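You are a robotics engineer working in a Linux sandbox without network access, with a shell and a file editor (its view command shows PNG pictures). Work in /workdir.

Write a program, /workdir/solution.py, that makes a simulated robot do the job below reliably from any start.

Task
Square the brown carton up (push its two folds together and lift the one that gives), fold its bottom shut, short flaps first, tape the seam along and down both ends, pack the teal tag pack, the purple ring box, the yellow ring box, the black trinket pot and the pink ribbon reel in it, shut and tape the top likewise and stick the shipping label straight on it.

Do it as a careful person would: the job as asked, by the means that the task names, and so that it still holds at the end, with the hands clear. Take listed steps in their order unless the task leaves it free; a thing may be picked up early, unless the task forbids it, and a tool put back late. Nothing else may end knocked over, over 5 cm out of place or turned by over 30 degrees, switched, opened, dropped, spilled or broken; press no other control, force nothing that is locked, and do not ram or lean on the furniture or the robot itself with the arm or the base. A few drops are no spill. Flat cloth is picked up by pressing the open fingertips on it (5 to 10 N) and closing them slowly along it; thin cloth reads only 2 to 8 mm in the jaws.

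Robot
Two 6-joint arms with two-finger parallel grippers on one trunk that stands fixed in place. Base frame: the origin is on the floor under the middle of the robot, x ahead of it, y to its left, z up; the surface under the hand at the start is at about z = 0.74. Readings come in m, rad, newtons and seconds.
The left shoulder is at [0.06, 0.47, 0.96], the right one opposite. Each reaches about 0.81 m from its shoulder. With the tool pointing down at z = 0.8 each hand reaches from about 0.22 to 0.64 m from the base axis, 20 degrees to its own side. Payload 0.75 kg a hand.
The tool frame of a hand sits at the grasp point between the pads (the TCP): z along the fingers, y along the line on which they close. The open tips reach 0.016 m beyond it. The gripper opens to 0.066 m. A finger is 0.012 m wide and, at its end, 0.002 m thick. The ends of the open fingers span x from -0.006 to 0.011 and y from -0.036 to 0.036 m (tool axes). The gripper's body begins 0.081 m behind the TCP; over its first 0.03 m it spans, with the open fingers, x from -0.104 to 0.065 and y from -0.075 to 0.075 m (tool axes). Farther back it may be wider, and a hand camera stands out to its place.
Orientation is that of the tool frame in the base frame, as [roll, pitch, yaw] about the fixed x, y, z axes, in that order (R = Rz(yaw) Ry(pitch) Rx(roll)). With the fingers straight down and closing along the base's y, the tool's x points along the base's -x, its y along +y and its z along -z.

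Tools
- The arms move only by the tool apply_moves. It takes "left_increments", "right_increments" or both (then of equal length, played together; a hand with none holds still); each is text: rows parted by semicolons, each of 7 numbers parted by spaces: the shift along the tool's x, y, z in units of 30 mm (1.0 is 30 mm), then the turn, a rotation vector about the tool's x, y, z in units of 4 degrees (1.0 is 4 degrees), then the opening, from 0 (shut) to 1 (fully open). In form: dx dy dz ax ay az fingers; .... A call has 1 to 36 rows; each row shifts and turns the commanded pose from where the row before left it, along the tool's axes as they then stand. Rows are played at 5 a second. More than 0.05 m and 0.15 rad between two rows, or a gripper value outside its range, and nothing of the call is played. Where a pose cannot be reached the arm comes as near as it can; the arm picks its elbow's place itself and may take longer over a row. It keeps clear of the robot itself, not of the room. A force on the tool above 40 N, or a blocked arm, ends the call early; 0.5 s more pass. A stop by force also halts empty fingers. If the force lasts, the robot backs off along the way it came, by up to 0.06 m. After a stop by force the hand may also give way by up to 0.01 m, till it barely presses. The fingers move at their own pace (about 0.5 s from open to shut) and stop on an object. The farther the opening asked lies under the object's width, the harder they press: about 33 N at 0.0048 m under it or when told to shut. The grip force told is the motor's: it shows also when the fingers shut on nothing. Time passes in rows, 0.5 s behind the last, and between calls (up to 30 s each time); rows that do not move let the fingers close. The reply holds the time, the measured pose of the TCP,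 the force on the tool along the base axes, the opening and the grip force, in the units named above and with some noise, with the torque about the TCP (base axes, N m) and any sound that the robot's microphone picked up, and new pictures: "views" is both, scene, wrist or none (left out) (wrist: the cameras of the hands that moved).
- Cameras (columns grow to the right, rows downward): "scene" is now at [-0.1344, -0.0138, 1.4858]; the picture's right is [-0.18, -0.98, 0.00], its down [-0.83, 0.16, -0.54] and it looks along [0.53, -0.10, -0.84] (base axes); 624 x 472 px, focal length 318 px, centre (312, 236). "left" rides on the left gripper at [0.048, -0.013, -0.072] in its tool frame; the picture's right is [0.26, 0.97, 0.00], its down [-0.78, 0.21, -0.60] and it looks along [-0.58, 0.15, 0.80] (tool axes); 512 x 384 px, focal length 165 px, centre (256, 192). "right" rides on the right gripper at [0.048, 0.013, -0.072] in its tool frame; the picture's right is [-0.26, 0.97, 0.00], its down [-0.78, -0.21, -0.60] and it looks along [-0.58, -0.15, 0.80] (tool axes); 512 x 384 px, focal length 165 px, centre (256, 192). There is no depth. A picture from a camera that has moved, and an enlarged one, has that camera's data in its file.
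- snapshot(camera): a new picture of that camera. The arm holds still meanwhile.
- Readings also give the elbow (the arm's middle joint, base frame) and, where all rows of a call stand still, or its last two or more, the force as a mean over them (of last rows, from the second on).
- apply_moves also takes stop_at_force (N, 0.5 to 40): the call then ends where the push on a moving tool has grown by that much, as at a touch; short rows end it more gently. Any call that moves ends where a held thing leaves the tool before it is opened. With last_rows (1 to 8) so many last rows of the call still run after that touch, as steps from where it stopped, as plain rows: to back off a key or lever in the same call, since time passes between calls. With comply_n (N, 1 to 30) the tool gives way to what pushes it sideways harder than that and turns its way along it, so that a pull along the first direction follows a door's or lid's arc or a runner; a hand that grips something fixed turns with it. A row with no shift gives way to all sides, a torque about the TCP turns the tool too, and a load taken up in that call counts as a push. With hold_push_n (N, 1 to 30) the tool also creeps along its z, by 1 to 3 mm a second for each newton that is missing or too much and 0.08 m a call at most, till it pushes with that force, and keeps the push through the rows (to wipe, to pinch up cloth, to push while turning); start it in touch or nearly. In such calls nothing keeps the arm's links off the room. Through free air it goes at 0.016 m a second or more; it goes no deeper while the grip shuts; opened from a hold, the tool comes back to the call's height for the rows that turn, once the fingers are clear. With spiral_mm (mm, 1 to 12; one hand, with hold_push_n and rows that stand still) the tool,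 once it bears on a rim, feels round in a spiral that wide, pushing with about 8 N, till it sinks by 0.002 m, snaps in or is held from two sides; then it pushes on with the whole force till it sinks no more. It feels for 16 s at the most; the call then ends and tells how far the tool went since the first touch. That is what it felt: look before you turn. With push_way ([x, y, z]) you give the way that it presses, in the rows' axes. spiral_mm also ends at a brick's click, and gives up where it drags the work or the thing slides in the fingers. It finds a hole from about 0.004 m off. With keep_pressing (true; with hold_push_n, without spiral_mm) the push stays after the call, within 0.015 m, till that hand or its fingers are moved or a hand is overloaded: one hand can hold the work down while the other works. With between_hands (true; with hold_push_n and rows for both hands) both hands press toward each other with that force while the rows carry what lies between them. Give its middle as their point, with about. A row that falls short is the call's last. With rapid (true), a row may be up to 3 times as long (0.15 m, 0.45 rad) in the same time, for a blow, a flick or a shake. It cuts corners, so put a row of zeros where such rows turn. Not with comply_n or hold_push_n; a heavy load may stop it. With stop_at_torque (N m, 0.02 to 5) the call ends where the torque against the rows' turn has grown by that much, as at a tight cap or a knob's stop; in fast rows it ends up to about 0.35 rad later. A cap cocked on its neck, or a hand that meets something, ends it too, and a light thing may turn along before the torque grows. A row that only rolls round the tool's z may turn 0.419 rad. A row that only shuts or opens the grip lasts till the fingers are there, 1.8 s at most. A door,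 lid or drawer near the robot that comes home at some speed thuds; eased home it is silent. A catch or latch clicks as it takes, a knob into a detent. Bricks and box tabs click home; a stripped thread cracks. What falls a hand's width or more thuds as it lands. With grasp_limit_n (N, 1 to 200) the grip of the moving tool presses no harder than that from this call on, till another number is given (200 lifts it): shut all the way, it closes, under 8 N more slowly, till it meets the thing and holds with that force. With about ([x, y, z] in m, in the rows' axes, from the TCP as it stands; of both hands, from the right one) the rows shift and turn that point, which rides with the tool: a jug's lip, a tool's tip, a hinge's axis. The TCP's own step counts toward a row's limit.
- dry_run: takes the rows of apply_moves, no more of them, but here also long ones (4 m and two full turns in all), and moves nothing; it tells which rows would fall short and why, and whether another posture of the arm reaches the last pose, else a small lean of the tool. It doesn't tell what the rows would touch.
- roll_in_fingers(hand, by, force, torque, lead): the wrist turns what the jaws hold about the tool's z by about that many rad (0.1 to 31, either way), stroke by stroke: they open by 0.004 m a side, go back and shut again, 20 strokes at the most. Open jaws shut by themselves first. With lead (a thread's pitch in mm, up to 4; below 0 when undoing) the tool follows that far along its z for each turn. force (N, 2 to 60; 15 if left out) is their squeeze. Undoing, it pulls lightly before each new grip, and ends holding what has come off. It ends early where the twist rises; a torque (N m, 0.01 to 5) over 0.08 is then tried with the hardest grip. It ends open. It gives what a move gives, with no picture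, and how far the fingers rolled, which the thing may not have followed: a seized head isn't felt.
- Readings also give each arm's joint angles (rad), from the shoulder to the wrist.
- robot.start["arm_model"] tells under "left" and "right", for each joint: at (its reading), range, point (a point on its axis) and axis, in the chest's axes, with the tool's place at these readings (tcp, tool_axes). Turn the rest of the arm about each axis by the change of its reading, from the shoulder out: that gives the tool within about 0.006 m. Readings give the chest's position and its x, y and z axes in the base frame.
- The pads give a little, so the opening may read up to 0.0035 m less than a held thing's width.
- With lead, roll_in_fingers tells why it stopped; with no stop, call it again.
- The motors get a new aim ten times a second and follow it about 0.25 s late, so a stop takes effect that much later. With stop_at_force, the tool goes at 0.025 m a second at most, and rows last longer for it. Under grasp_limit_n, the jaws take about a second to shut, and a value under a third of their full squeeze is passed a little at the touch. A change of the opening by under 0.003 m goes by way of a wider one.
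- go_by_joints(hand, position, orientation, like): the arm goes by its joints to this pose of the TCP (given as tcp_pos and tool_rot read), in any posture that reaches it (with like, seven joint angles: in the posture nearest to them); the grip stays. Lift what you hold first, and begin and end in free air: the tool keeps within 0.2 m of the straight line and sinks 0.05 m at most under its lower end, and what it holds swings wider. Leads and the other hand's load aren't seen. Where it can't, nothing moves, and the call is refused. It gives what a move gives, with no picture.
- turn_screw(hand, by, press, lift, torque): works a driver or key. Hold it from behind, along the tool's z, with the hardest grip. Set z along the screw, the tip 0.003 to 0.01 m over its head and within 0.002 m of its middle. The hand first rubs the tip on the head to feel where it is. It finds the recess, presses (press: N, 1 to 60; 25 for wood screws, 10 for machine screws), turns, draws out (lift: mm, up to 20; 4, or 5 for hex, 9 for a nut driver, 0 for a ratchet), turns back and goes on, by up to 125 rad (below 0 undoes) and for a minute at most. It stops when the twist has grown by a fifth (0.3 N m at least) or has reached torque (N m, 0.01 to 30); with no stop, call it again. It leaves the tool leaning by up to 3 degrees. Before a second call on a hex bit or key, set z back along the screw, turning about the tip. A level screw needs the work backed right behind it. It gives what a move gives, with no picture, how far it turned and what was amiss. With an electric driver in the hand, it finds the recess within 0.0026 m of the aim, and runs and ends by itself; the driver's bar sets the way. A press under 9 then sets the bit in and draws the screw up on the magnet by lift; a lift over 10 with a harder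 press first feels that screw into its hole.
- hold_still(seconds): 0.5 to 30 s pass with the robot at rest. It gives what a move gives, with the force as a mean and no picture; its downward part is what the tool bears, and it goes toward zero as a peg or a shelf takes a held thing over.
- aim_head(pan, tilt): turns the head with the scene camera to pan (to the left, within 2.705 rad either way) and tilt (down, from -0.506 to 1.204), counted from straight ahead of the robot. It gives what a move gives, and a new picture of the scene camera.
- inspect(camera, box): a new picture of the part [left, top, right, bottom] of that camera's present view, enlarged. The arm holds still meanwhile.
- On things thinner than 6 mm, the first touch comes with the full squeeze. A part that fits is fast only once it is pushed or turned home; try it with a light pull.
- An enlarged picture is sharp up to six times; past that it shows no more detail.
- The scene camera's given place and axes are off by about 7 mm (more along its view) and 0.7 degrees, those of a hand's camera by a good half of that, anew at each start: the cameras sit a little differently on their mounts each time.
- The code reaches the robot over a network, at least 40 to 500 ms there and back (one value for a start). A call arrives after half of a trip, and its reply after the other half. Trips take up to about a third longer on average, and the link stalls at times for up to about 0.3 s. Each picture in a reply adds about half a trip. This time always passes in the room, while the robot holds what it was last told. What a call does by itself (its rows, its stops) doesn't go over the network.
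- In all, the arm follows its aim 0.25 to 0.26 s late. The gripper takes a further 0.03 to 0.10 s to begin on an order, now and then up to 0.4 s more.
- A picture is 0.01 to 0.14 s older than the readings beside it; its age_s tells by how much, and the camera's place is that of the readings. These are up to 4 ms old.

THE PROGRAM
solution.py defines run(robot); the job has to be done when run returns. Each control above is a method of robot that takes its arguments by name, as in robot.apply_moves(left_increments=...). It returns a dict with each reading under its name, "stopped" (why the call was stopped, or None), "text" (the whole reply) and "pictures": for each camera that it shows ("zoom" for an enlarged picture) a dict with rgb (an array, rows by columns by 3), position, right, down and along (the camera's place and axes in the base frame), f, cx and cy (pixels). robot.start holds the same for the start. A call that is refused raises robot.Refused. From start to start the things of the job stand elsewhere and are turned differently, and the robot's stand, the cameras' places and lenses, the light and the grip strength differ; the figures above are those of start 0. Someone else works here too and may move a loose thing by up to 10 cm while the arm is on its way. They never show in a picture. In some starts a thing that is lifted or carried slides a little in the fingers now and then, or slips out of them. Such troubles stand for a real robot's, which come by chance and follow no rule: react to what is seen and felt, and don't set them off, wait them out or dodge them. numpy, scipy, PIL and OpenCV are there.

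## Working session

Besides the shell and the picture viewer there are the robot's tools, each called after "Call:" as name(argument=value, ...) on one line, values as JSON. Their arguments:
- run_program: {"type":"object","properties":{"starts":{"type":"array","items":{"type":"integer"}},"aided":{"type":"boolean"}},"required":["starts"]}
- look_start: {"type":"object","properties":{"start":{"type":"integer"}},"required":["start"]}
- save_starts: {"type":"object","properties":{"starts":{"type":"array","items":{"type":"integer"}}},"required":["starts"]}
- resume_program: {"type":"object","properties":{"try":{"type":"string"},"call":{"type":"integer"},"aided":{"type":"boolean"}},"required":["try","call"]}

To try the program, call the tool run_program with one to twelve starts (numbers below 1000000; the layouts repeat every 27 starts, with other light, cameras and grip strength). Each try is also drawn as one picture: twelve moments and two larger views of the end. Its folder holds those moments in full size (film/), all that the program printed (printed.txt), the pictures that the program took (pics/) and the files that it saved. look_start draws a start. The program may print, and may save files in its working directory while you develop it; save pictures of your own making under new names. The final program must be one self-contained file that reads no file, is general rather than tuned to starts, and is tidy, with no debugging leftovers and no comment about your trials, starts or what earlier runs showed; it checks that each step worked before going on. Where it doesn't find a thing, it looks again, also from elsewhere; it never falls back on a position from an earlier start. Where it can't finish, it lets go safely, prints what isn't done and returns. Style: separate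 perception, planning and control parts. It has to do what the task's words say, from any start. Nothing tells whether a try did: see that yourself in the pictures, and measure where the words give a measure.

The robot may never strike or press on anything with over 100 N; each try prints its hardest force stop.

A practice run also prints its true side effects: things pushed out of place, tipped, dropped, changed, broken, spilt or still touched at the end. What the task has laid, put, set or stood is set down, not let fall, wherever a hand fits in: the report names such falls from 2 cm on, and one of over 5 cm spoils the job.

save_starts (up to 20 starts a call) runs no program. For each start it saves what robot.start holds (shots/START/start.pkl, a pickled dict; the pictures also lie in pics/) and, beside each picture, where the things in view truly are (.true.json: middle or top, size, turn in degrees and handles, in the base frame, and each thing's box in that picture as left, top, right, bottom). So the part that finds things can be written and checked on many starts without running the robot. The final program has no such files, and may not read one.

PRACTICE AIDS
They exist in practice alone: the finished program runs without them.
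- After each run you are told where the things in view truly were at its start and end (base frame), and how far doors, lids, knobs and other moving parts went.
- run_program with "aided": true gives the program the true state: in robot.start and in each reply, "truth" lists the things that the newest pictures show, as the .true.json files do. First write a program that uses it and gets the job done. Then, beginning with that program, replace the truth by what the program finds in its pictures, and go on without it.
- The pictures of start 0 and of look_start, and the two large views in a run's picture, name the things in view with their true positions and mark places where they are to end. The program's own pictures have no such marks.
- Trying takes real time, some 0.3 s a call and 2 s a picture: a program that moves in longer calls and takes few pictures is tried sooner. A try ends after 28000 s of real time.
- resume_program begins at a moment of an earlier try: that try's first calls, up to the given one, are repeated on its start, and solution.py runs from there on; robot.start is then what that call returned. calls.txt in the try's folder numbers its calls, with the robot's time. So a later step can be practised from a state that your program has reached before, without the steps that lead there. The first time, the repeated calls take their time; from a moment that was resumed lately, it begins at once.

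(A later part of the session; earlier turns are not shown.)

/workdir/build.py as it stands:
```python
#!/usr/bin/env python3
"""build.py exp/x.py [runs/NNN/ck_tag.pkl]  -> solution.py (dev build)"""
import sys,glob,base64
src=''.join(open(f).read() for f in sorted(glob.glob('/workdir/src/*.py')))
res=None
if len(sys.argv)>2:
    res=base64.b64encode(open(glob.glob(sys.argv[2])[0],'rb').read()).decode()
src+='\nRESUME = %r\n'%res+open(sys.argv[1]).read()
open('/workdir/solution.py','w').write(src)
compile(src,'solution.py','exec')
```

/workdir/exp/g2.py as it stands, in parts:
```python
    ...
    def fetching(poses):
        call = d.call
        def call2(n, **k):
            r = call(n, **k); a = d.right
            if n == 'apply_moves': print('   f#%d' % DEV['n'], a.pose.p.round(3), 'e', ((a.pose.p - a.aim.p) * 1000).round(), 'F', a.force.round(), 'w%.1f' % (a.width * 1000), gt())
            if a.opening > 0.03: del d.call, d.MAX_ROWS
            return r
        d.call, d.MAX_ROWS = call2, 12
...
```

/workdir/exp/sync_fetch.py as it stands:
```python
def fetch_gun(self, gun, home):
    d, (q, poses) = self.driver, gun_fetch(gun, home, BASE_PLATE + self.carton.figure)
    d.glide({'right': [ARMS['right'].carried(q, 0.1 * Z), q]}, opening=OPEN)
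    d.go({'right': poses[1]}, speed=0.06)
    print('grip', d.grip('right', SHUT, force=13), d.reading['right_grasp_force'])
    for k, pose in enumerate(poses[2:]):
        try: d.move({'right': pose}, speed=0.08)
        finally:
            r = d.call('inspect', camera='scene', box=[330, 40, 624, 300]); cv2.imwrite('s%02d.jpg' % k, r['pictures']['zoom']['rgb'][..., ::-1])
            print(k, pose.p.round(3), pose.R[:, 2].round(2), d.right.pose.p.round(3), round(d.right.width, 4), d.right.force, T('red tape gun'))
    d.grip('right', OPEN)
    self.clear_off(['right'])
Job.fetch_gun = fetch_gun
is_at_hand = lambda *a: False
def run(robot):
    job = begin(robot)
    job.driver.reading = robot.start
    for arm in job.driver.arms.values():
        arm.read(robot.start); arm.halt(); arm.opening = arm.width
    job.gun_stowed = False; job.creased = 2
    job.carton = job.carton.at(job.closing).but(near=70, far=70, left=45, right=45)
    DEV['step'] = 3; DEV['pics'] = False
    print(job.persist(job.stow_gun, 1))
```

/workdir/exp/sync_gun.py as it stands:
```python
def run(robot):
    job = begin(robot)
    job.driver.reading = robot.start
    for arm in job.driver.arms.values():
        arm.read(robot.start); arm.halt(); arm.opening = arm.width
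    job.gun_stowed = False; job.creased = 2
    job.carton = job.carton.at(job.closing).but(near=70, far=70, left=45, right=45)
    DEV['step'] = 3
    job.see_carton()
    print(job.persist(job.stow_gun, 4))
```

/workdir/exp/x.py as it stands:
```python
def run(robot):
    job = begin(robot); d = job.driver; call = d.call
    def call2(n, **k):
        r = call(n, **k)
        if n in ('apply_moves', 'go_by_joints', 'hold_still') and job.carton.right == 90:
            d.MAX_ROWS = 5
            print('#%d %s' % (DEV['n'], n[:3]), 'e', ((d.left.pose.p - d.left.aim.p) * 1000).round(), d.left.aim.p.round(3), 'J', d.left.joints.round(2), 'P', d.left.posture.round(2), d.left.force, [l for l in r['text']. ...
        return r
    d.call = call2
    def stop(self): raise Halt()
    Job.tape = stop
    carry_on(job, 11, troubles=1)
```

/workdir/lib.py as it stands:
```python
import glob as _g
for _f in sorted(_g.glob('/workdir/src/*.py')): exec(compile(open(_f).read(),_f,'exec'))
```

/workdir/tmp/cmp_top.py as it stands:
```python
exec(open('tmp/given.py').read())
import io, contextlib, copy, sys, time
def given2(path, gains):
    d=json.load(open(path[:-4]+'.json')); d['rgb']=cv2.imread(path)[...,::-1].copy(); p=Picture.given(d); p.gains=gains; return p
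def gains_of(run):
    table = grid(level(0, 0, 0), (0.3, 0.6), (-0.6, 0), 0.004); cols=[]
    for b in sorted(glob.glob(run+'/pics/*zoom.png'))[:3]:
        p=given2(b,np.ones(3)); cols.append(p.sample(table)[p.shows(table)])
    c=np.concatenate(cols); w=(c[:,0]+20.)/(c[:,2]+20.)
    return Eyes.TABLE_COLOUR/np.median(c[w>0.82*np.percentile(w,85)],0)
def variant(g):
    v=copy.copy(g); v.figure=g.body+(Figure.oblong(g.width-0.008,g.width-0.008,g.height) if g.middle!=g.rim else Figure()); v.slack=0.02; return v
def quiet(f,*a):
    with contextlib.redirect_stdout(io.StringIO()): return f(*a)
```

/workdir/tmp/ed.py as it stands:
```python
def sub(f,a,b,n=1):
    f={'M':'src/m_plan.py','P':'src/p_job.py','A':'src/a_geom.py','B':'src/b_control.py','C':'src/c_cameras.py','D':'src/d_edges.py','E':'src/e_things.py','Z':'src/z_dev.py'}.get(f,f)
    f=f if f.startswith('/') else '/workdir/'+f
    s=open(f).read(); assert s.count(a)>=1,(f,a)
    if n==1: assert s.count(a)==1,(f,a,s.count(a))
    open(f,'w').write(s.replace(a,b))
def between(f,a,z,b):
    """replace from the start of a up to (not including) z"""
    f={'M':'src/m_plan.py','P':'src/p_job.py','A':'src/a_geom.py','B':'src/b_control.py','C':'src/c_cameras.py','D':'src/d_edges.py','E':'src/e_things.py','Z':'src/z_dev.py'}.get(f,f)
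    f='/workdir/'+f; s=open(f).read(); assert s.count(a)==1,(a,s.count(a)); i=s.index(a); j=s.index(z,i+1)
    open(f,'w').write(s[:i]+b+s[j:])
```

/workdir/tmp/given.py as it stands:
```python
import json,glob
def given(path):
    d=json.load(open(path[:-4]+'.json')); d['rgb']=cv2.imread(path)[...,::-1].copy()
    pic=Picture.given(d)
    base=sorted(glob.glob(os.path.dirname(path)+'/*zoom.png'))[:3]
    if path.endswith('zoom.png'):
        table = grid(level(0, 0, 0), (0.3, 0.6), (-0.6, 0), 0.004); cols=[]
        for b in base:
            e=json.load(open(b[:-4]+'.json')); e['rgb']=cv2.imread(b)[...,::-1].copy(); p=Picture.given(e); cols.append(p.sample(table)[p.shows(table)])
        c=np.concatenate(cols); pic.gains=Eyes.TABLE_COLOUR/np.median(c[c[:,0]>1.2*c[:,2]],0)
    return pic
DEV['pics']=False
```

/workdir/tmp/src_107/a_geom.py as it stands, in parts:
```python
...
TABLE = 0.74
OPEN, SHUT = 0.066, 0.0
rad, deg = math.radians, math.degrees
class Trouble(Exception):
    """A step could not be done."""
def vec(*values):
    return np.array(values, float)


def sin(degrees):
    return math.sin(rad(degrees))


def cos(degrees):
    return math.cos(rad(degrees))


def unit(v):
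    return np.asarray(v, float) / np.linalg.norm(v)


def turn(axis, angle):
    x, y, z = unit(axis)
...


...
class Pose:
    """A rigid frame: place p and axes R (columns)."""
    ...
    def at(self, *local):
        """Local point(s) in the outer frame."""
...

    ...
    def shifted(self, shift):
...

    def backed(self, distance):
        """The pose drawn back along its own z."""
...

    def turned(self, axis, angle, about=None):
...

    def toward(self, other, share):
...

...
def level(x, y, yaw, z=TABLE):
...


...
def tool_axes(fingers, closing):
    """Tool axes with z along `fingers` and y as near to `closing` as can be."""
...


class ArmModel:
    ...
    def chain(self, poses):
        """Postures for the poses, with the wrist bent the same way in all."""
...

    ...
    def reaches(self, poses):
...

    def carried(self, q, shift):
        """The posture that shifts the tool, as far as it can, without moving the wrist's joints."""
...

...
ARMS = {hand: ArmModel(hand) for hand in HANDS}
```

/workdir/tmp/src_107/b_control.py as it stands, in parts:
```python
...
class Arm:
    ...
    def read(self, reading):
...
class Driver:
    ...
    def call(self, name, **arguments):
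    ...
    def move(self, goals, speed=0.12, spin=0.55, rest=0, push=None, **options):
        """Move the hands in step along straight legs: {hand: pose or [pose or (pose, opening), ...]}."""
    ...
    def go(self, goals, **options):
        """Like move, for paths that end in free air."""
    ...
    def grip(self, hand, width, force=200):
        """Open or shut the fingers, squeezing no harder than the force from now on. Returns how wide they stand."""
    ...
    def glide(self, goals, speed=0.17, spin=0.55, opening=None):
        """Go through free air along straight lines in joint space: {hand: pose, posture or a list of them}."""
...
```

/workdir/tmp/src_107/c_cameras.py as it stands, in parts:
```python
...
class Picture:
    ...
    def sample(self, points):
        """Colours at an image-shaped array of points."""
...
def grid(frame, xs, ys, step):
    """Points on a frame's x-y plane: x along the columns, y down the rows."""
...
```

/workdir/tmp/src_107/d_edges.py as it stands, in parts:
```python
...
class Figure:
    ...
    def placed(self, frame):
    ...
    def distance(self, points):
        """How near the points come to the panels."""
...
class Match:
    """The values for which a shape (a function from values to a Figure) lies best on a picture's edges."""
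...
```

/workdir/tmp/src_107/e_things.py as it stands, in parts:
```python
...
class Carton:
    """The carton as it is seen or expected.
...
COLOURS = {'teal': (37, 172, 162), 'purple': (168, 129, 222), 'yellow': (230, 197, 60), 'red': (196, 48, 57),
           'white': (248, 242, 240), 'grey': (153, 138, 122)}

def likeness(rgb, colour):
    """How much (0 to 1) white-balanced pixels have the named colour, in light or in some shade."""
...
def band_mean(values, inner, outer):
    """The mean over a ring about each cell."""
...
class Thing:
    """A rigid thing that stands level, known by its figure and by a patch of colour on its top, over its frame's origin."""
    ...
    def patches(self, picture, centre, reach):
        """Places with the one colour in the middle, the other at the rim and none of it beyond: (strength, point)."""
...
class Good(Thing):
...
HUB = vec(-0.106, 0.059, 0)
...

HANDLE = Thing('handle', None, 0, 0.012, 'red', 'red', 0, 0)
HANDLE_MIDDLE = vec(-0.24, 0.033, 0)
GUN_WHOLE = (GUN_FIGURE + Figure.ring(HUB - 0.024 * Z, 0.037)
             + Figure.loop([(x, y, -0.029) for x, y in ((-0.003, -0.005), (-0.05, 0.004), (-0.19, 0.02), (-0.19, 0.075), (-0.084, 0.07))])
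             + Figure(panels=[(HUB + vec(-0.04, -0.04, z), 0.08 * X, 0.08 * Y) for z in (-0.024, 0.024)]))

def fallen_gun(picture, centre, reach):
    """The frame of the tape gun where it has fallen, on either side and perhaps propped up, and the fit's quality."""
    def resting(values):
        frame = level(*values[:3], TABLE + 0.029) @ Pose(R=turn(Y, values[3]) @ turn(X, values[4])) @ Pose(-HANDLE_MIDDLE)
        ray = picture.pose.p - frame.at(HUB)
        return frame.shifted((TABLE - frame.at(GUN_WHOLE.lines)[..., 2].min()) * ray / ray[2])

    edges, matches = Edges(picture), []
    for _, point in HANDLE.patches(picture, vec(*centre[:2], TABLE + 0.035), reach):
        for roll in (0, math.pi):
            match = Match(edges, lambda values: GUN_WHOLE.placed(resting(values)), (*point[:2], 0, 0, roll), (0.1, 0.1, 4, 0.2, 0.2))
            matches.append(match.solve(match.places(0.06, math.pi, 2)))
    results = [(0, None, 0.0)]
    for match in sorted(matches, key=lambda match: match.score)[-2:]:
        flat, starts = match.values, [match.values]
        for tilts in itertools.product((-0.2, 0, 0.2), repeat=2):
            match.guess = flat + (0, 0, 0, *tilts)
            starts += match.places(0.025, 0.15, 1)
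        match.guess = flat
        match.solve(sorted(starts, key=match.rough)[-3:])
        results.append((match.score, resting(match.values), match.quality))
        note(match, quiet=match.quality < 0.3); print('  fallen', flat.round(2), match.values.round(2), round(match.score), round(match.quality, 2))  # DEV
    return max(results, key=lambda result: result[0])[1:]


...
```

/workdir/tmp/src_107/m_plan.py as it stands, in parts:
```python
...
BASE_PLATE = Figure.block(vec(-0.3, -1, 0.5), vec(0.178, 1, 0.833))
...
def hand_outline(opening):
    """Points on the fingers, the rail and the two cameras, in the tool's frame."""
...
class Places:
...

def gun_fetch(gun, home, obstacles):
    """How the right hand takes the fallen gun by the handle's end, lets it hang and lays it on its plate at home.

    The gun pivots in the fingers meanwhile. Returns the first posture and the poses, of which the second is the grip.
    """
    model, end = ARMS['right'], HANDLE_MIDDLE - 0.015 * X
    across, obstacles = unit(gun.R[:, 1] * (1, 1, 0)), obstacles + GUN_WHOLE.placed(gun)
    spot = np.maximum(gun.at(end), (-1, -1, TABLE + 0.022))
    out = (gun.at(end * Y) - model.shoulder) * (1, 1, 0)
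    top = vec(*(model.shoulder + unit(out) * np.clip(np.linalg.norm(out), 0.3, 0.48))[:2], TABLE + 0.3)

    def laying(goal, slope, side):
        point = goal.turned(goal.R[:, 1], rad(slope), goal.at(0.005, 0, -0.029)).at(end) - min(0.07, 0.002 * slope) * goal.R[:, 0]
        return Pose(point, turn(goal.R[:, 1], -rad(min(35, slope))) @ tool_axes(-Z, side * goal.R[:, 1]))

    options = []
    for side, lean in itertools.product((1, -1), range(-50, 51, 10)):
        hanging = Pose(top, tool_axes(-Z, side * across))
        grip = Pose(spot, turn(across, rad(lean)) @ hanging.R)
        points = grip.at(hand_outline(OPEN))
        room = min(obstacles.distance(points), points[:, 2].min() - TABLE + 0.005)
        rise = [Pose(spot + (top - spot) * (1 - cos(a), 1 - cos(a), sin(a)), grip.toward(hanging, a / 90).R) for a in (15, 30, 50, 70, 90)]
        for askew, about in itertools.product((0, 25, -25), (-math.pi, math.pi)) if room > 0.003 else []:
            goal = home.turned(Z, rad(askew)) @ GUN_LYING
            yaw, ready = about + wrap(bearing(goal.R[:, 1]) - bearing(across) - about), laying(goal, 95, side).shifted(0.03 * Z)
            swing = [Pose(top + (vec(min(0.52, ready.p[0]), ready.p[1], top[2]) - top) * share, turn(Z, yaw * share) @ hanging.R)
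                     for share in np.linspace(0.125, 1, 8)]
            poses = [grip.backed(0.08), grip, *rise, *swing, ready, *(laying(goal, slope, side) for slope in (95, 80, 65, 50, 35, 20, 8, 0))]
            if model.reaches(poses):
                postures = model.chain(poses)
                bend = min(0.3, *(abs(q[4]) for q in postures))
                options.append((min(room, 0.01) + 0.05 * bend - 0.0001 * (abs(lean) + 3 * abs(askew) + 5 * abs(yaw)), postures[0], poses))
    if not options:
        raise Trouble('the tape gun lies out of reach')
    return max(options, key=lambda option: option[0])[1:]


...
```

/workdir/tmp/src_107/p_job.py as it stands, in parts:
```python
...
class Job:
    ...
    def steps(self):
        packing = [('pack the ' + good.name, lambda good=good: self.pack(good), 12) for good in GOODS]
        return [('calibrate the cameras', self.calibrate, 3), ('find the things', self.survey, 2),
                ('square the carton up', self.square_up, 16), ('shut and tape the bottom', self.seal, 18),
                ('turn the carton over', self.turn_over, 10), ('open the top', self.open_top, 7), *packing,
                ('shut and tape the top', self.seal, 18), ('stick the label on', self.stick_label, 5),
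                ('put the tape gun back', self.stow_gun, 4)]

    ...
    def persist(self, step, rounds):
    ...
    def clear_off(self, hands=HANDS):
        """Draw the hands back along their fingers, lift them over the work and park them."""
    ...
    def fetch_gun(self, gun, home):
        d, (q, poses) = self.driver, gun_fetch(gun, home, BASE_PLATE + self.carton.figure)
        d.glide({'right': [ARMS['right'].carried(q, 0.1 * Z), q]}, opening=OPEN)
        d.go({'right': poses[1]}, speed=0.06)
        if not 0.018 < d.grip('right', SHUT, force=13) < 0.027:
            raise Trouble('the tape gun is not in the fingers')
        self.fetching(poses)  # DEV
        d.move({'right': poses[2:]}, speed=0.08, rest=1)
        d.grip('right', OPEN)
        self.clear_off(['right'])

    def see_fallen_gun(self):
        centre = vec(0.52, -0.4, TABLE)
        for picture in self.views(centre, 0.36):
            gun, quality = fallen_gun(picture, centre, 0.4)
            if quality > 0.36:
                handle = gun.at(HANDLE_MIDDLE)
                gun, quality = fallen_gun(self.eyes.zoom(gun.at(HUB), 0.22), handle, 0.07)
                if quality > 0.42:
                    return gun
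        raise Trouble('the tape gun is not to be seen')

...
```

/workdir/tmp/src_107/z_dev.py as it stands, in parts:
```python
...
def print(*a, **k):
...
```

View /workdir/tmp/v.png

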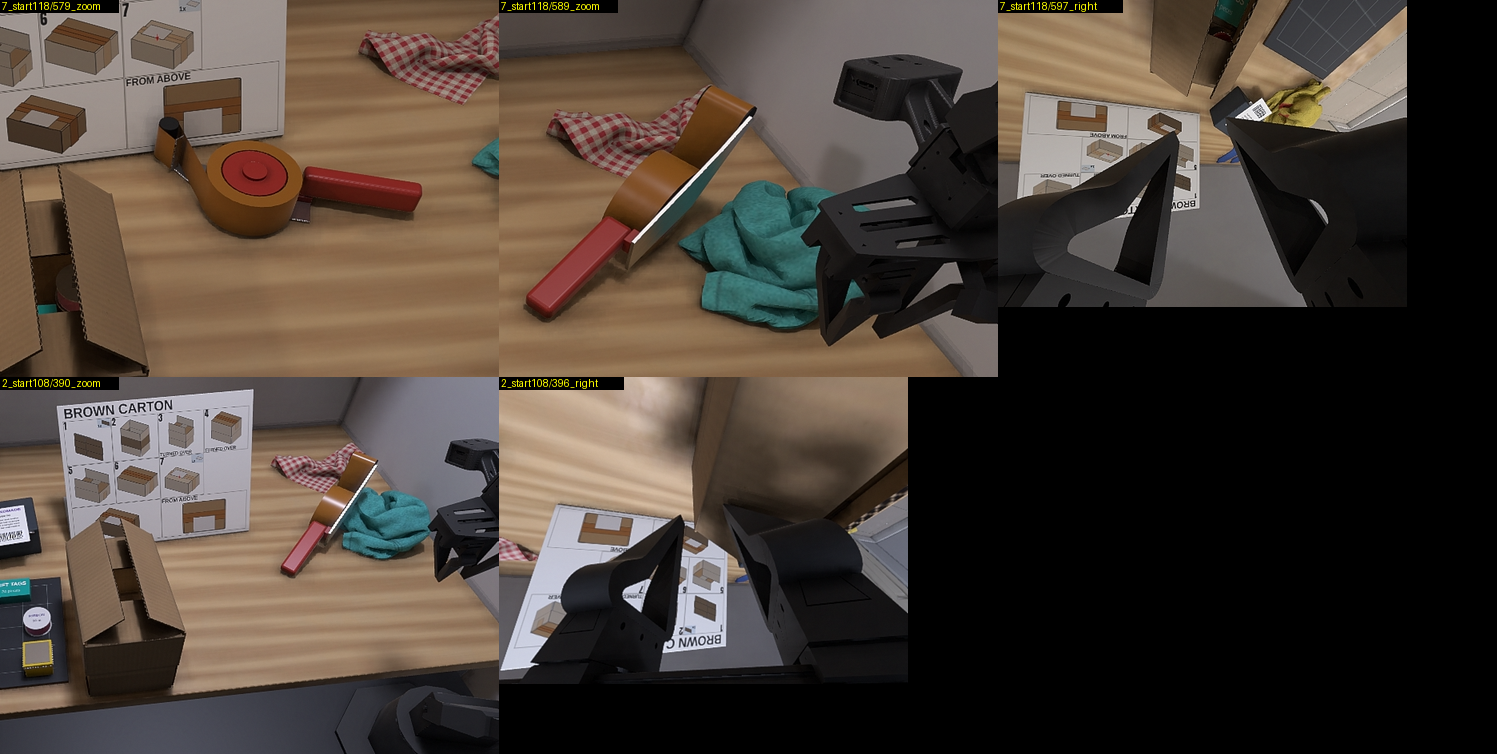

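```bash
cd /workdir && python3 - <<'EOF'
import sys; sys.path.insert(0,'tmp')
from ed import *
sub('M','''        point = goal.turned(goal.R[:, 1], rad(slope), goal.at(0.005, 0, -0.029)).at(end) - min(0.07, 0.002 * slope) * goal.R[:, 0]
''','''        point = goal.turned(goal.R[:, 1], rad(slope), goal.at(0.018, 0, -0.022)).at(end) - min(0.07, 0.002 * slope) * goal.R[:, 0]
''')
sub('M',"laying(goal, 95, side).shifted(0.03 * Z)","laying(goal, 95, side).shifted(0.022 * Z)")
sub('M',"for slope in (95, 80, 65, 50, 35, 20, 8, 0))]","for slope in (85, 74, 62, 50, 35, 20, 8, 0))]")
s=open('exp/sync_fetch.py').read()
s=s.replace("        try: d.move({'right': pose}, speed=0.08)\n","        if k == 5: d.grip('right', SHUT)\n        try: d.move({'right': pose}, speed=0.08)\n")
s=s.replace("            r = d.call('inspect'","            if k < 12: continue\n            r = d.call('inspect'")
s=s.replace("print(job.persist(job.stow_gun, 1))","print(job.persist(job.stow_gun, 2))")
open('exp/sync_fetch.py','w').write(s)
EOF
./build.py exp/sync_fetch.py runs/104_start108/ck_*end.pkl
```

```text
(no output)
```

Call:
resume_program(try="102_start108", call=184, aided=true)

```text
start 108: the program ran to its end; ended at 445 s after 42 calls; force stops 0; side effects: none; picture: runs/109_start108/film.png
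truly, at the start (base frame, m): brown carton middle [0.386, -0.152, 0.742], turned -96.0 degrees; teal tag pack middle [0.49, 0.112, 0.76], turned -90.0 degrees; brown carton inside top [0.346, -0.148, 0.818], turned -96.0 degrees; purple ring box middle [0.319, 0.162, 0.768], turned -90.0 degrees; yellow ring box middle [0.319, 0.062, 0.768], turned -90.0 degrees; black trinket pot middle [0.406, 0.162, 0.771], turned -90.0 degrees; pink ribbon reel middle [0.406, 0.062, 0.761], turned -90.0 degrees; shipping label middle [0.627, 0.111, 0.815], turned -84.0 degrees; brown carton left bottom flap middle [0.31, -0.109, 0.748], turned to 0.0 degrees (shut 90.0, open 0.0); brown carton front bottom flap middle [0.302, -0.143, 0.742], turned to 0.0 degrees (shut 90.0, open 0.0); black work board middle [0.404, 0.112, 0.744], turned -90.0 degrees; brown carton left wall middle [0.389, -0.117, 0.748], turned to 2.0 degrees (shut 90.0, open 0.0); brown carton back bottom flap middle [0.286, -0.292, 0.751], turned to 0.0 degrees (shut 90.0, open 0.0); brown carton back wall middle [0.37, -0.301, 0.751], turned to 178.0 degrees (shut 90.0, open 0.0); brown carton left top flap middle [0.469, -0.126, 0.748], turned to 0.0 degrees (shut 90.0, open 0.0); brown carton front top flap middle [0.469, -0.161, 0.742], turned to 0.0 degrees (shut 90.0, open 0.0)
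truly, at the end (base frame, m): brown carton middle [0.364, -0.033, 0.861], turned 179.0 degrees; teal tag pack middle [0.49, 0.112, 0.76], turned -90.0 degrees; brown carton inside top [0.363, -0.11, 0.901], turned 179.0 degrees; purple ring box middle [0.319, 0.162, 0.768], turned -90.0 degrees; yellow ring box middle [0.319, 0.062, 0.768], turned -90.0 degrees; black trinket pot middle [0.406, 0.162, 0.771], turned -90.0 degrees; pink ribbon reel middle [0.406, 0.062, 0.761], turned -90.0 degrees; shipping label middle [0.627, 0.111, 0.815], turned -84.0 degrees; brown carton back wall middle [0.355, -0.186, 0.861], turned to 92.4 degrees (shut 90.0, open 0.0); brown carton back bottom flap middle [0.355, -0.157, 0.931], turned to 50.5 degrees (shut 90.0, open 0.0); red tape gun middle [0.504, -0.547, 0.769], turned 0.0 degrees; brown carton right bottom flap middle [0.286, -0.11, 0.904], turned to 88.7 degrees (shut 90.0, open 0.0); brown carton back top flap middle [0.355, -0.185, 0.778], turned to 1.9 degrees (shut 90.0, open 0.0); brown carton right wall middle [0.248, -0.107, 0.861], turned to 87.6 degrees (shut 90.0, open 0.0)
truly, parts that move: brown carton left bottom flap turns from 90 (shut) to 0 (open) degrees: 0 at the start, 0 to 88.7 on the way, 88.7 at the end; brown carton front bottom flap turns from 90 (shut) to 0 (open) degrees: 0 at the start, 0 to 0 on the way, 0 at the end; brown carton left wall turns from 90 (shut) to 0 (open) degrees: 2 at the start, 2 to 2 on the way, 2 at the end; brown carton back bottom flap turns from 90 (shut) to 0 (open) degrees: 0 at the start, 0 to 50.5 on the way, 50.5 at the end; brown carton back wall turns from 90 (shut) to 0 (open) degrees: 178 at the start, 92.4 to 178 on the way, 92.4 at the end; brown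 carton left top flap turns from 90 (shut) to 0 (open) degrees: 0 at the start, -1 to 0 on the way, -1 at the end; brown carton front top flap turns from 90 (shut) to 0 (open) degrees: 0 at the start, 0 to 0 on the way, 0 at the end; brown carton right bottom flap turns from 90 (shut) to 0 (open) degrees: 88.7 at the start, 88.7 to 88.7 on the way, 88.7 at the end
```

```bash
cd /workdir && cat > gl <<'EOF'
#!/bin/bash
for f in "$@"; do echo "# $f"; grep -v "TEXT\|  fallen" $f/log.txt | sed "s/'name': 'red tape gun', //; s/'size': \[[^]]*\], //; s/'//g" | cut -c1-200; done
EOF
chmod +x gl; ./gl $(ls -d runs/*_start108 | tail -1)
```

```text
# runs/109_start108
== step 3 call 138 t 386 
  stow 0.011 44 {centre: [0.52, -0.556, 0.769], yaw: 45.0, tilt: 0, foot_top_z: [0.74, 0.798], handles: [[0.466, -0.634, 0.769]]}
grip 0.0219 11.4
12 [ 0.52  -0.564  1.04 ] [ 0.  0. -1.] [ 0.52  -0.565  1.032] 0.0214 [ 5.7 -0.8 -3.2] {centre: [0.532, -0.549, 0.903], yaw: -117.0, tilt: 90, foot_top_z: [0.748, 1.057], handles: [[0.533, -0.565, 0.9
13 [ 0.639 -0.564  1.039] [ 0.57 -0.   -0.82] [ 0.636 -0.562  1.03 ] 0.0214 [ 0.8 -0.2 -2.4] {centre: [0.688, -0.543, 0.909], yaw: -1.0, tilt: 73, foot_top_z: [0.753, 1.065], handles: [[0.662, -0.56, 
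14 [ 0.591 -0.564  1.021] [ 0.57 -0.   -0.82] [ 0.59  -0.562  1.012] 0.0214 [ 7.6 -0.9 -2.2] {centre: [0.641, -0.544, 0.891], yaw: -1.0, tilt: 74, foot_top_z: [0.735, 1.047], handles: [[0.616, -0.561,
15 [ 0.539 -0.564  1.015] [ 0.57 -0.   -0.82] [ 0.538 -0.562  1.011] 0.0214 [ 5.2 -0.6 -2. ] {centre: [0.589, -0.545, 0.891], yaw: -2.0, tilt: 74, foot_top_z: [0.734, 1.047], handles: [[0.564, -0.562,
16 [ 0.484 -0.564  0.998] [ 0.57 -0.   -0.82] [ 0.484 -0.563  1.   ] 0.0214 [ 4.8 -0.6  0.7] {centre: [0.548, -0.547, 0.886], yaw: -3.0, tilt: 68, foot_top_z: [0.732, 1.041], handles: [[0.512, -0.562,
17 [ 0.434 -0.564  0.97 ] [ 0.57 -0.   -0.82] [ 0.435 -0.563  0.976] 0.022 [1.4 0.4 1.2] {centre: [0.518, -0.548, 0.876], yaw: -2.0, tilt: 55, foot_top_z: [0.731, 1.02], handles: [[0.465, -0.563, 0.95
18 [ 0.382 -0.564  0.922] [ 0.57 -0.   -0.82] [ 0.383 -0.564  0.925] 0.0218 [ 4.  -0.7 -0.8] {centre: [0.488, -0.548, 0.852], yaw: -1.0, tilt: 38, foot_top_z: [0.733, 0.971], handles: [[0.415, -0.564,
19 [ 0.374 -0.564  0.861] [ 0.34 -0.   -0.94] [ 0.373 -0.564  0.861] 0.0218 [-4.2  0.6 -0.7] {centre: [0.489, -0.545, 0.819], yaw: 0.0, tilt: 21, foot_top_z: [0.736, 0.902], handles: [[0.402, -0.563, 
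20 [ 0.38  -0.564  0.807] [ 0.14 -0.   -0.99] [ 0.379 -0.566  0.808] 0.0221 [-3.7  0.9  0.7] {centre: [0.495, -0.547, 0.79], yaw: 1.0, tilt: 9, foot_top_z: [0.738, 0.843], handles: [[0.403, -0.566, 0.
21 [ 0.39  -0.564  0.769] [ 0.  0. -1.] [ 0.389 -0.565  0.77 ] 0.022 [-4.3 -0.7  1.2] {centre: [0.504, -0.547, 0.77], yaw: 1.0, tilt: 1, foot_top_z: [0.739, 0.801], handles: [[0.411, -0.565, 0.771]]}
== step 3 call 178 t 441 
  stow 0.005 1 {centre: [0.504, -0.547, 0.769], yaw: 0.0, tilt: 0, foot_top_z: [0.74, 0.798], handles: [[0.411, -0.564, 0.769]]}
True
```

```bash
cd /workdir; python3 - <<'EOF'
import sys; sys.path.insert(0,'tmp')
from ed import *
sub('P','''        self.fetching(poses)  # DEV
        d.move({'right': poses[2:]}, speed=0.08, rest=1)
''','''        self.fetching(poses)  # DEV
        d.move({'right': poses[2:7]}, speed=0.08)
        d.grip('right', SHUT)
        d.move({'right': poses[7:]}, speed=0.08, rest=1)
''')
sub('E','''        for roll in (0, math.pi):
            match = Match(edges, lambda values: GUN_WHOLE.placed(resting(values)), (*point[:2], 0, 0, roll), (0.1, 0.1, 4, 0.2, 0.2))
''','''        for tilts in GUN_RESTS:
            match = Match(edges, lambda values: GUN_WHOLE.placed(resting(values)), (*point[:2], 0, *tilts), (0.1, 0.1, 4, 0.2, 0.2))
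''')
sub('E','''

def fallen_gun(picture, centre, reach):
    """The frame of the tape gun where it has fallen, on either side and perhaps propped up, and the fit's quality."""''',
'''GUN_RESTS = [(0, 0), (0, math.pi), (-0.37, -math.pi / 2), (-0.12, math.pi / 2)]  # its pitch and roll on either side and either edge


def fallen_gun(picture, centre, reach):
    """The frame of the tape gun where it has fallen, perhaps propped up on something, and the fit's quality."""''')
EOF
sed -n 1,62p src/d_edges.py | grep -n "def drum" -A8; ls runs/102_start108/pics/*zoom.png | tail -5; ./py <<'EOF'
exec(open('tmp/cmp_top.py').read())
for run,ns in (('runs/107_start118',(578,579,588,589,591)),('runs/102_start108',(387,388,390))):
    G=gains_of(run)
    for n in ns:
        pic=given2(run+'/pics/%d_zoom.png'%n,G); print(run,n); t=time.time()
        fallen_gun(pic,vec(0.52,-0.4,TABLE),0.4); print(round(time.time()-t,1))
EOF
```

```text
44:    def drum(cls, centre, radius, half):
45-        low, high = cls.ring(centre - half * Z, radius), cls.ring(centre + half * Z, radius)
46-        return low + high + cls(panels=[(a, b - a, 2 * half * Z) for a, b in low.lines])
47-
48-    def stations(self, spacing):
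49-        """Evenly spread places on the lines, as (line, share of its length)."""
50-        counts = np.maximum(1, np.round(np.linalg.norm(self.lines[:, 1] - self.lines[:, 0], axis=1) / spacing))
51-        return np.repeat(np.arange(len(counts)), counts.astype(int)), np.concatenate([(np.arange(n) + 0.5) / n for n in counts])
52-
runs/102_start108/pics/377_zoom.png
runs/102_start108/pics/379_zoom.png
runs/102_start108/pics/387_zoom.png
runs/102_start108/pics/388_zoom.png
runs/102_start108/pics/390_zoom.png
runs/107_start118 578
  fallen [ 0.53 -0.5   1.22 -0.   -0.02] [ 0.53 -0.5   1.22 -0.   -0.02] 66 0.54
  fallen [ 0.53 -0.5   1.21  0.   -0.02] [ 0.53 -0.5   1.22 -0.   -0.02] 68 0.54
7.2
runs/107_start118 579
  fallen [ 0.53 -0.5   1.21 -0.   -0.03] [ 0.53 -0.5   1.21 -0.   -0.03] 68 0.55
  fallen [ 0.53 -0.5   1.21 -0.   -0.03] [ 0.53 -0.5   1.21 -0.   -0.03] 70 0.55
6.5
runs/107_start118 588
  fallen [ 0.55 -0.53 -1.04 -0.46 -1.57] [ 0.55 -0.53 -1.04 -0.47 -1.56] 62 0.56
  fallen [ 0.55 -0.53 -1.04 -0.46 -1.56] [ 0.55 -0.53 -1.03 -0.47 -1.55] 62 0.56
4.6
runs/107_start118 589
  fallen [ 0.55 -0.53 -1.03 -0.45 -1.58] [ 0.55 -0.53 -1.03 -0.45 -1.58] 62 0.56
  fallen [ 0.55 -0.53 -1.03 -0.46 -1.58] [ 0.55 -0.53 -1.03 -0.45 -1.58] 61 0.55
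5.4
runs/107_start118 591
  fallen [ 0.55 -0.53 -1.03 -0.46 -1.57] [ 0.55 -0.53 -1.03 -0.48 -1.55] 61 0.55
  fallen [ 0.55 -0.53 -1.03 -0.47 -1.56] [ 0.55 -0.53 -1.03 -0.48 -1.55] 62 0.56
7.6
runs/102_start108 387
0.1
runs/102_start108 388
0.1
runs/102_start108 390
0.1
```

```bash
cd /workdir; diff -r tmp/src_107 src; ls -d runs/* | tail -4; cp tmp/final_107.py solution.py
```

```text
diff -r tmp/src_107/e_things.py src/e_things.py
271a272
> GUN_RESTS = [(0, 0), (0, math.pi), (-0.37, -math.pi / 2), (-0.12, math.pi / 2)]  # its pitch and roll on either side and either edge
275c276
<     """The frame of the tape gun where it has fallen, on either side and perhaps propped up, and the fit's quality."""
---
>     """The frame of the tape gun where it has fallen, perhaps propped up on something, and the fit's quality."""
283,284c284,285
<         for roll in (0, math.pi):
<             match = Match(edges, lambda values: GUN_WHOLE.placed(resting(values)), (*point[:2], 0, 0, roll), (0.1, 0.1, 4, 0.2, 0.2))
---
>         for tilts in GUN_RESTS:
>             match = Match(edges, lambda values: GUN_WHOLE.placed(resting(values)), (*point[:2], 0, *tilts), (0.1, 0.1, 4, 0.2, 0.2))
diff -r tmp/src_107/m_plan.py src/m_plan.py
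253c253
<         point = goal.turned(goal.R[:, 1], rad(slope), goal.at(0.005, 0, -0.029)).at(end) - min(0.07, 0.002 * slope) * goal.R[:, 0]
---
>         point = goal.turned(goal.R[:, 1], rad(slope), goal.at(0.018, 0, -0.022)).at(end) - min(0.07, 0.002 * slope) * goal.R[:, 0]
265c265
<             yaw, ready = about + wrap(bearing(goal.R[:, 1]) - bearing(across) - about), laying(goal, 95, side).shifted(0.03 * Z)
---
>             yaw, ready = about + wrap(bearing(goal.R[:, 1]) - bearing(across) - about), laying(goal, 95, side).shifted(0.022 * Z)
268c268
<             poses = [grip.backed(0.08), grip, *rise, *swing, ready, *(laying(goal, slope, side) for slope in (95, 80, 65, 50, 35, 20, 8, 0))]
---
>             poses = [grip.backed(0.08), grip, *rise, *swing, ready, *(laying(goal, slope, side) for slope in (85, 74, 62, 50, 35, 20, 8, 0))]
diff -r tmp/src_107/p_job.py src/p_job.py
588c588,590
<         d.move({'right': poses[2:]}, speed=0.08, rest=1)
---
>         d.move({'right': poses[2:7]}, speed=0.08)
>         d.grip('right', SHUT)
>         d.move({'right': poses[7:]}, speed=0.08, rest=1)
runs/107_start119
runs/107_start120
runs/108_start108
runs/109_start108
```

```bash
cd /workdir
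./py <<'EOF'
exec(open('tmp/cmp_top.py').read())
for run,n,c in (('runs/107_start118',588,(0.55,-0.53)),('runs/107_start118',578,(0.53,-0.5)),('runs/102_start108',388,(0.55,-0.5)),('runs/102_start108',390,(0.55,-0.5))):
    G=gains_of(run); pic=given2(run+'/pics/%d_zoom.png'%n,G)
    step=0.003; points=grid(Pose(vec(*c,TABLE+0.035)),(-0.12,0.12),(-0.12,0.12),step)
    rgb=pic.sample(points)*pic.gains
    red=rgb[...,0]/(rgb[...,1]+20); m=(red>1.5)&(rgb[...,2]>0.8*rgb[...,1])
    print(run,n,G.round(2),'colour',np.percentile(rgb[m],[25,50,75],axis=0).round().tolist(), m.sum())
    for col in ((196,48,57),(180,58,62),(170,65,68)):
        COLOURS['x']=col; l=likeness(rgb,'x'); size=4
        s=band_mean(l,0,.65*size)*band_mean(l,.8*size,1.1*size)*(1-band_mean(l,2*size,2.4*size))**3
        HANDLE.middle=HANDLE.rim='x'
        print('  ',col,s.max().round(3),[(round(float(a),2),b[:2].round(2).tolist()) for a,b in HANDLE.patches(pic,vec(0.52,-0.4,TABLE+0.035),0.4)])
EOF
```

```text
runs/107_start118 588 [1.53 1.56 1.57] colour [[198.0, 78.0, 74.0], [218.0, 95.0, 93.0], [221.0, 102.0, 101.0]] 665
   (196, 48, 57) 0.1 [(0.1, [0.6, -0.6]), (0.08, [0.5, -0.47])]
   (180, 58, 62) 0.253 [(0.25, [0.61, -0.6]), (0.18, [0.5, -0.47]), (0.11, [0.59, -0.57])]
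   (170, 65, 68) 0.287 [(0.29, [0.61, -0.6]), (0.2, [0.51, -0.48]), (0.12, [0.59, -0.57])]
runs/107_start118 578 [1.53 1.56 1.57] colour [[192.0, 58.0, 50.0], [199.0, 59.0, 53.0], [204.0, 62.0, 57.0]] 457
   (196, 48, 57) 0.236 [(0.24, [0.52, -0.54]), (0.17, [0.56, -0.45]), (0.14, [0.59, -0.36])]
   (180, 58, 62) 0.283 [(0.28, [0.53, -0.54]), (0.23, [0.56, -0.45]), (0.13, [0.56, -0.39])]
   (170, 65, 68) 0.189 [(0.2, [0.56, -0.45]), (0.19, [0.53, -0.54]), (0.12, [0.53, -0.52])]
runs/102_start108 388 [1.36 1.32 1.2 ] colour [[170.0, 66.0, 57.0], [209.0, 89.0, 87.0], [229.0, 126.0, 127.0]] 453
   (196, 48, 57) 0.054 []
   (180, 58, 62) 0.121 [(0.12, [0.48, -0.48]), (0.1, [0.57, -0.58]), (0.09, [0.61, -0.59])]
   (170, 65, 68) 0.149 [(0.15, [0.6, -0.59]), (0.1, [0.48, -0.48]), (0.09, [0.85, -0.58])]
runs/102_start108 390 [1.36 1.32 1.2 ] colour [[170.0, 67.0, 59.0], [213.0, 95.0, 91.0], [231.0, 128.0, 127.0]] 468
   (196, 48, 57) 0.047 []
   (180, 58, 62) 0.11 [(0.11, [0.48, -0.48]), (0.11, [0.58, -0.59]), (0.09, [0.61, -0.59])]
   (170, 65, 68) 0.142 [(0.14, [0.6, -0.59]), (0.1, [0.48, -0.48]), (0.09, [0.85, -0.58])]
```

```bash
cd /workdir && python3 - <<'EOF'
import sys; sys.path.insert(0,'tmp')
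from ed import *
sub('E',"""           'white': (248, 242, 240), 'grey': (153, 138, 122)}""","""           'glossy red': (200, 72, 72), 'white': (248, 242, 240), 'grey': (153, 138, 122)}""")
sub('E',"Thing('handle', None, 0, 0.012, 'red', 'red', 0, 0)","Thing('handle', None, 0, 0.012, 'glossy red', 'glossy red', 0, 0)")
sub('M','''def gun_fetch(gun, home, obstacles):''','''def handle_grips(gun, point, across, obstacles):
    """The grips on a point of the fallen gun's handle that the hand has room for: (room, side, lean, grip)."""
    spot, obstacles = np.maximum(gun.at(point), (-1, -1, TABLE + 0.022)), obstacles + GUN_WHOLE.placed(gun)
    for side, lean in itertools.product((1, -1), range(-50, 51, 10)):
        grip = Pose(spot, turn(across, rad(lean)) @ tool_axes(-Z, side * across))
        points = grip.at(hand_outline(OPEN))
        room = min(obstacles.distance(points), points[:, 2].min() - TABLE + 0.005)
        if room > 0.003:
            yield min(room, 0.01), side, lean, grip


def gun_topple(gun, home, obstacles):
    """How the right hand tips the gun from its edge onto a side, rather toward home.

    Returns the first posture and the poses, of which the second is the grip.
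    """
    model, across, options = ARMS['right'], unit(gun.R[:, 2] * (1, 1, 0)), []
    for (room, _, lean, grip), way in itertools.product(handle_grips(gun, HANDLE_MIDDLE, across, obstacles), (across, -across)):
        axis, foot = np.cross(Z, way), vec(*grip.p[:2], TABLE) + 0.027 * way
        poses = [grip.backed(0.08), *(grip.turned(axis, rad(angle), foot) for angle in (0, 22, 45))]
        hub = gun.turned(axis, rad(90), foot).at(HUB)
        if model.reaches(poses) and obstacles.distance(np.r_[poses[-1].at(hand_outline(OPEN)), [hub]]) > 0.01:
            options.append((room - 0.0001 * abs(lean) - 0.1 * np.linalg.norm(hub - home.p), model.chain(poses)[0], poses))
    if not options:
        raise Trouble('the tape gun lies out of reach')
    return max(options, key=lambda option: option[0])[1:]


def gun_fetch(gun, home, obstacles):''')
sub('M','''    model, end = ARMS['right'], HANDLE_MIDDLE - 0.015 * X
    across, obstacles = unit(gun.R[:, 1] * (1, 1, 0)), obstacles + GUN_WHOLE.placed(gun)
    spot = np.maximum(gun.at(end), (-1, -1, TABLE + 0.022))
''','''    model, end, across = ARMS['right'], HANDLE_MIDDLE - 0.015 * X, unit(gun.R[:, 1] * (1, 1, 0))
''')
between('M','''    for side, lean in itertools.product((1, -1), range(-50, 51, 10)):
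        hanging =''','''            goal = home.turned''','''    for room, side, lean, grip in handle_grips(gun, end, across, obstacles):
        hanging = Pose(top, tool_axes(-Z, side * across))
        rise = [Pose(grip.p + (top - grip.p) * (1 - cos(a), 1 - cos(a), sin(a)), grip.toward(hanging, a / 90).R) for a in (15, 30, 50, 70, 90)]
        for askew, about in itertools.product((0, 25, -25), (-math.pi, math.pi)):
''')
sub('M',"options.append((min(room, 0.01) + 0.05 * bend","options.append((room + 0.05 * bend")
between('P','''    def fetch_gun(self, gun, home):''','''    def see_fallen_gun''','''    def fetch_gun(self, gun, home):
        """Take the fallen gun home, or if it stands on an edge, tip it over for that."""
        d, on_edge = self.driver, abs(gun.R[2, 2]) < 0.5
        q, poses = (gun_topple if on_edge else gun_fetch)(gun, home, BASE_PLATE + self.carton.figure)
        d.glide({'right': [ARMS['right'].carried(q, 0.1 * Z), q]}, opening=OPEN)
        d.go({'right': poses[1]}, speed=0.06)
        if not 0.018 < d.grip('right', SHUT, force=30 if on_edge else 13) < (0.038 if on_edge else 0.027):
            raise Trouble('the tape gun is not in the fingers')
        self.fetching(poses)  # DEV
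        d.move({'right': poses[2:7]}, speed=0.08)
        if not on_edge:
            d.grip('right', SHUT)
            d.move({'right': poses[7:]}, speed=0.08, rest=1)
        d.grip('right', OPEN)
        self.clear_off(['right'])

''')
sub('P',"('put the tape gun back', self.stow_gun, 4)","('put the tape gun back', self.stow_gun, 6)")
EOF
./py <<'EOF'
exec(open('tmp/cmp_top.py').read())
carton=Carton('upright',0.385,-0.11,0,left=50,right=50,near=88,far=88)
for run,ns in (('runs/107_start118',(578,588)),('runs/102_start108',(387,388,390))):
    G=gains_of(run)
    for n in ns:
        pic=given2(run+'/pics/%d_zoom.png'%n,G); print(run,n); t=time.time()
        g,q=fallen_gun(pic,vec(0.52,-0.4,TABLE),0.4)
        if g:
            q,poses=(gun_topple if abs(g.R[2,2])<0.5 else gun_fetch)(g,level(0.53,-0.535,0),BASE_PLATE+carton.figure)
            print(round(time.time()-t,1),q.round(2),poses[1],poses[-1])
EOF
sed -i 's/job.stow_gun, 4/job.stow_gun, 6/' exp/sync_gun.py; ./build.py exp/sync_gun.py runs/104_start108/ck_*end.pkl
```

```text
runs/107_start118 578
  fallen [ 0.53 -0.5   1.22 -0.   -0.02] [ 0.53 -0.5   1.22 -0.   -0.02] 69 0.54
  fallen [ 0.53 -0.5   1.21  0.   -0.02] [ 0.53 -0.5   1.22 -0.   -0.02] 68 0.54
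7.9 [-0.09  0.53  1.52  0.    1.09 -1.31] [ 0.528 -0.514  0.769] pointing [ 0.  0. -1.] [ 0.381 -0.561  0.769] pointing [ 0.  0. -1.]
runs/107_start118 588
  fallen [ 0.55 -0.53 -1.04 -0.46 -1.56] [ 0.55 -0.53 -1.03 -0.48 -1.55] 61 0.56
  fallen [ 0.55 -0.53 -1.04 -0.46 -1.56] [ 0.55 -0.53 -1.03 -0.46 -1.56] 62 0.56
7.4 [-0.03  0.5   1.57 -0.18  0.98  1.1 ] [ 0.545 -0.524  0.774] pointing [ 0.09 -0.15 -0.98] [ 0.518 -0.54   0.783] pointing [ 0.69  0.21 -0.7 ]
runs/102_start108 387
runs/102_start108 388
  fallen [ 0.54 -0.53 -0.83 -0.43 -1.49] [ 0.54 -0.53 -0.83 -0.44 -1.49] 40 0.54
  fallen [ 0.54 -0.53 -0.83 -0.43 -1.49] [ 0.54 -0.53 -0.83 -0.44 -1.49] 39 0.54
6.9 [-0.05  0.44  1.68 -0.15  0.9   0.83] [ 0.532 -0.524  0.774] pointing [ 0.12 -0.12 -0.98] [ 0.51  -0.547  0.783] pointing [ 0.62  0.37 -0.7 ]
runs/102_start108 390
  fallen [ 0.54 -0.53 -0.83 -0.44 -1.5 ] [ 0.54 -0.53 -0.83 -0.44 -1.5 ] 40 0.54
  fallen [ 0.54 -0.53 -0.83 -0.44 -1.5 ] [ 0.54 -0.53 -0.83 -0.44 -1.5 ] 40 0.54
7.2 [-0.05  0.44  1.67 -0.15  0.9   0.84] [ 0.532 -0.524  0.774] pointing [ 0.12 -0.12 -0.98] [ 0.51  -0.547  0.783] pointing [ 0.62  0.36 -0.7 ]
```

```bash
cd /workdir && python3 - <<'EOF'
import sys; sys.path.insert(0,'tmp')
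from ed import *
sub('M',"0.1 * np.linalg.norm(hub - home.p)","0.1 * np.linalg.norm(hub - home.p - 0.17 * Y)")
sub('M',"onto a side, rather toward home.","onto a side, rather toward the free table on the left of its home.")
EOF
./build.py exp/sync_gun.py runs/104_start108/ck_*end.pkl
```

```text
(no output)
```

Call:
resume_program(try="102_start108", call=194, aided=true)

```text
start 108: the program ran to its end; ended at 563 s after 36 calls; force stops 0; side effects: none; picture: runs/110_start108/film.png
truly, at the start (base frame, m): brown carton middle [0.386, -0.152, 0.742], turned -96.0 degrees; teal tag pack middle [0.49, 0.112, 0.76], turned -90.0 degrees; brown carton inside top [0.346, -0.148, 0.818], turned -96.0 degrees; purple ring box middle [0.319, 0.162, 0.768], turned -90.0 degrees; yellow ring box middle [0.319, 0.062, 0.768], turned -90.0 degrees; black trinket pot middle [0.406, 0.162, 0.771], turned -90.0 degrees; pink ribbon reel middle [0.406, 0.062, 0.761], turned -90.0 degrees; shipping label middle [0.627, 0.111, 0.815], turned -84.0 degrees; brown carton left bottom flap middle [0.31, -0.109, 0.748], turned to 0.0 degrees (shut 90.0, open 0.0); brown carton front bottom flap middle [0.302, -0.143, 0.742], turned to 0.0 degrees (shut 90.0, open 0.0); black work board middle [0.404, 0.112, 0.744], turned -90.0 degrees; brown carton left wall middle [0.389, -0.117, 0.748], turned to 2.0 degrees (shut 90.0, open 0.0); brown carton back bottom flap middle [0.286, -0.292, 0.751], turned to 0.0 degrees (shut 90.0, open 0.0); brown carton back wall middle [0.37, -0.301, 0.751], turned to 178.0 degrees (shut 90.0, open 0.0); brown carton left top flap middle [0.469, -0.126, 0.748], turned to 0.0 degrees (shut 90.0, open 0.0); brown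 carton front top flap middle [0.469, -0.161, 0.742], turned to 0.0 degrees (shut 90.0, open 0.0)
truly, at the end (base frame, m): brown carton middle [0.364, -0.033, 0.861], turned 179.0 degrees; teal tag pack middle [0.49, 0.112, 0.76], turned -90.0 degrees; brown carton inside top [0.363, -0.11, 0.901], turned 179.0 degrees; purple ring box middle [0.319, 0.162, 0.768], turned -90.0 degrees; yellow ring box middle [0.319, 0.062, 0.768], turned -90.0 degrees; black trinket pot middle [0.406, 0.162, 0.771], turned -90.0 degrees; pink ribbon reel middle [0.406, 0.062, 0.761], turned -90.0 degrees; shipping label middle [0.627, 0.111, 0.815], turned -84.0 degrees; brown carton back wall middle [0.355, -0.186, 0.861], turned to 92.4 degrees (shut 90.0, open 0.0); brown carton back bottom flap middle [0.355, -0.157, 0.931], turned to 50.5 degrees (shut 90.0, open 0.0); red tape gun middle [0.495, -0.548, 0.769], turned 0.0 degrees; brown carton right bottom flap middle [0.286, -0.11, 0.904], turned to 88.7 degrees (shut 90.0, open 0.0); brown carton back top flap middle [0.355, -0.185, 0.778], turned to 1.9 degrees (shut 90.0, open 0.0); brown carton right wall middle [0.248, -0.107, 0.861], turned to 87.6 degrees (shut 90.0, open 0.0)
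truly, parts that move: brown carton left bottom flap turns from 90 (shut) to 0 (open) degrees: 0 at the start, 0 to 88.7 on the way, 88.7 at the end; brown carton front bottom flap turns from 90 (shut) to 0 (open) degrees: 0 at the start, 0 to 53 on the way, 53 at the end; brown carton left wall turns from 90 (shut) to 0 (open) degrees: 2 at the start, 2 to 2 on the way, 2 at the end; brown carton back bottom flap turns from 90 (shut) to 0 (open) degrees: 0 at the start, 0 to 50.5 on the way, 50.5 at the end; brown carton back wall turns from 90 (shut) to 0 (open) degrees: 178 at the start, 92.4 to 178 on the way, 92.4 at the end; brown carton left top flap turns from 90 (shut) to 0 (open) degrees: 0 at the start, -1 to 0 on the way, -1 at the end; brown carton front top flap turns from 90 (shut) to 0 (open) degrees: 0 at the start, 0 to 0 on the way, 0 at the end; brown carton right bottom flap turns from 90 (shut) to 0 (open) degrees: 88.7 at the start, 88.7 to 88.7 on the way, 88.7 at the end
```

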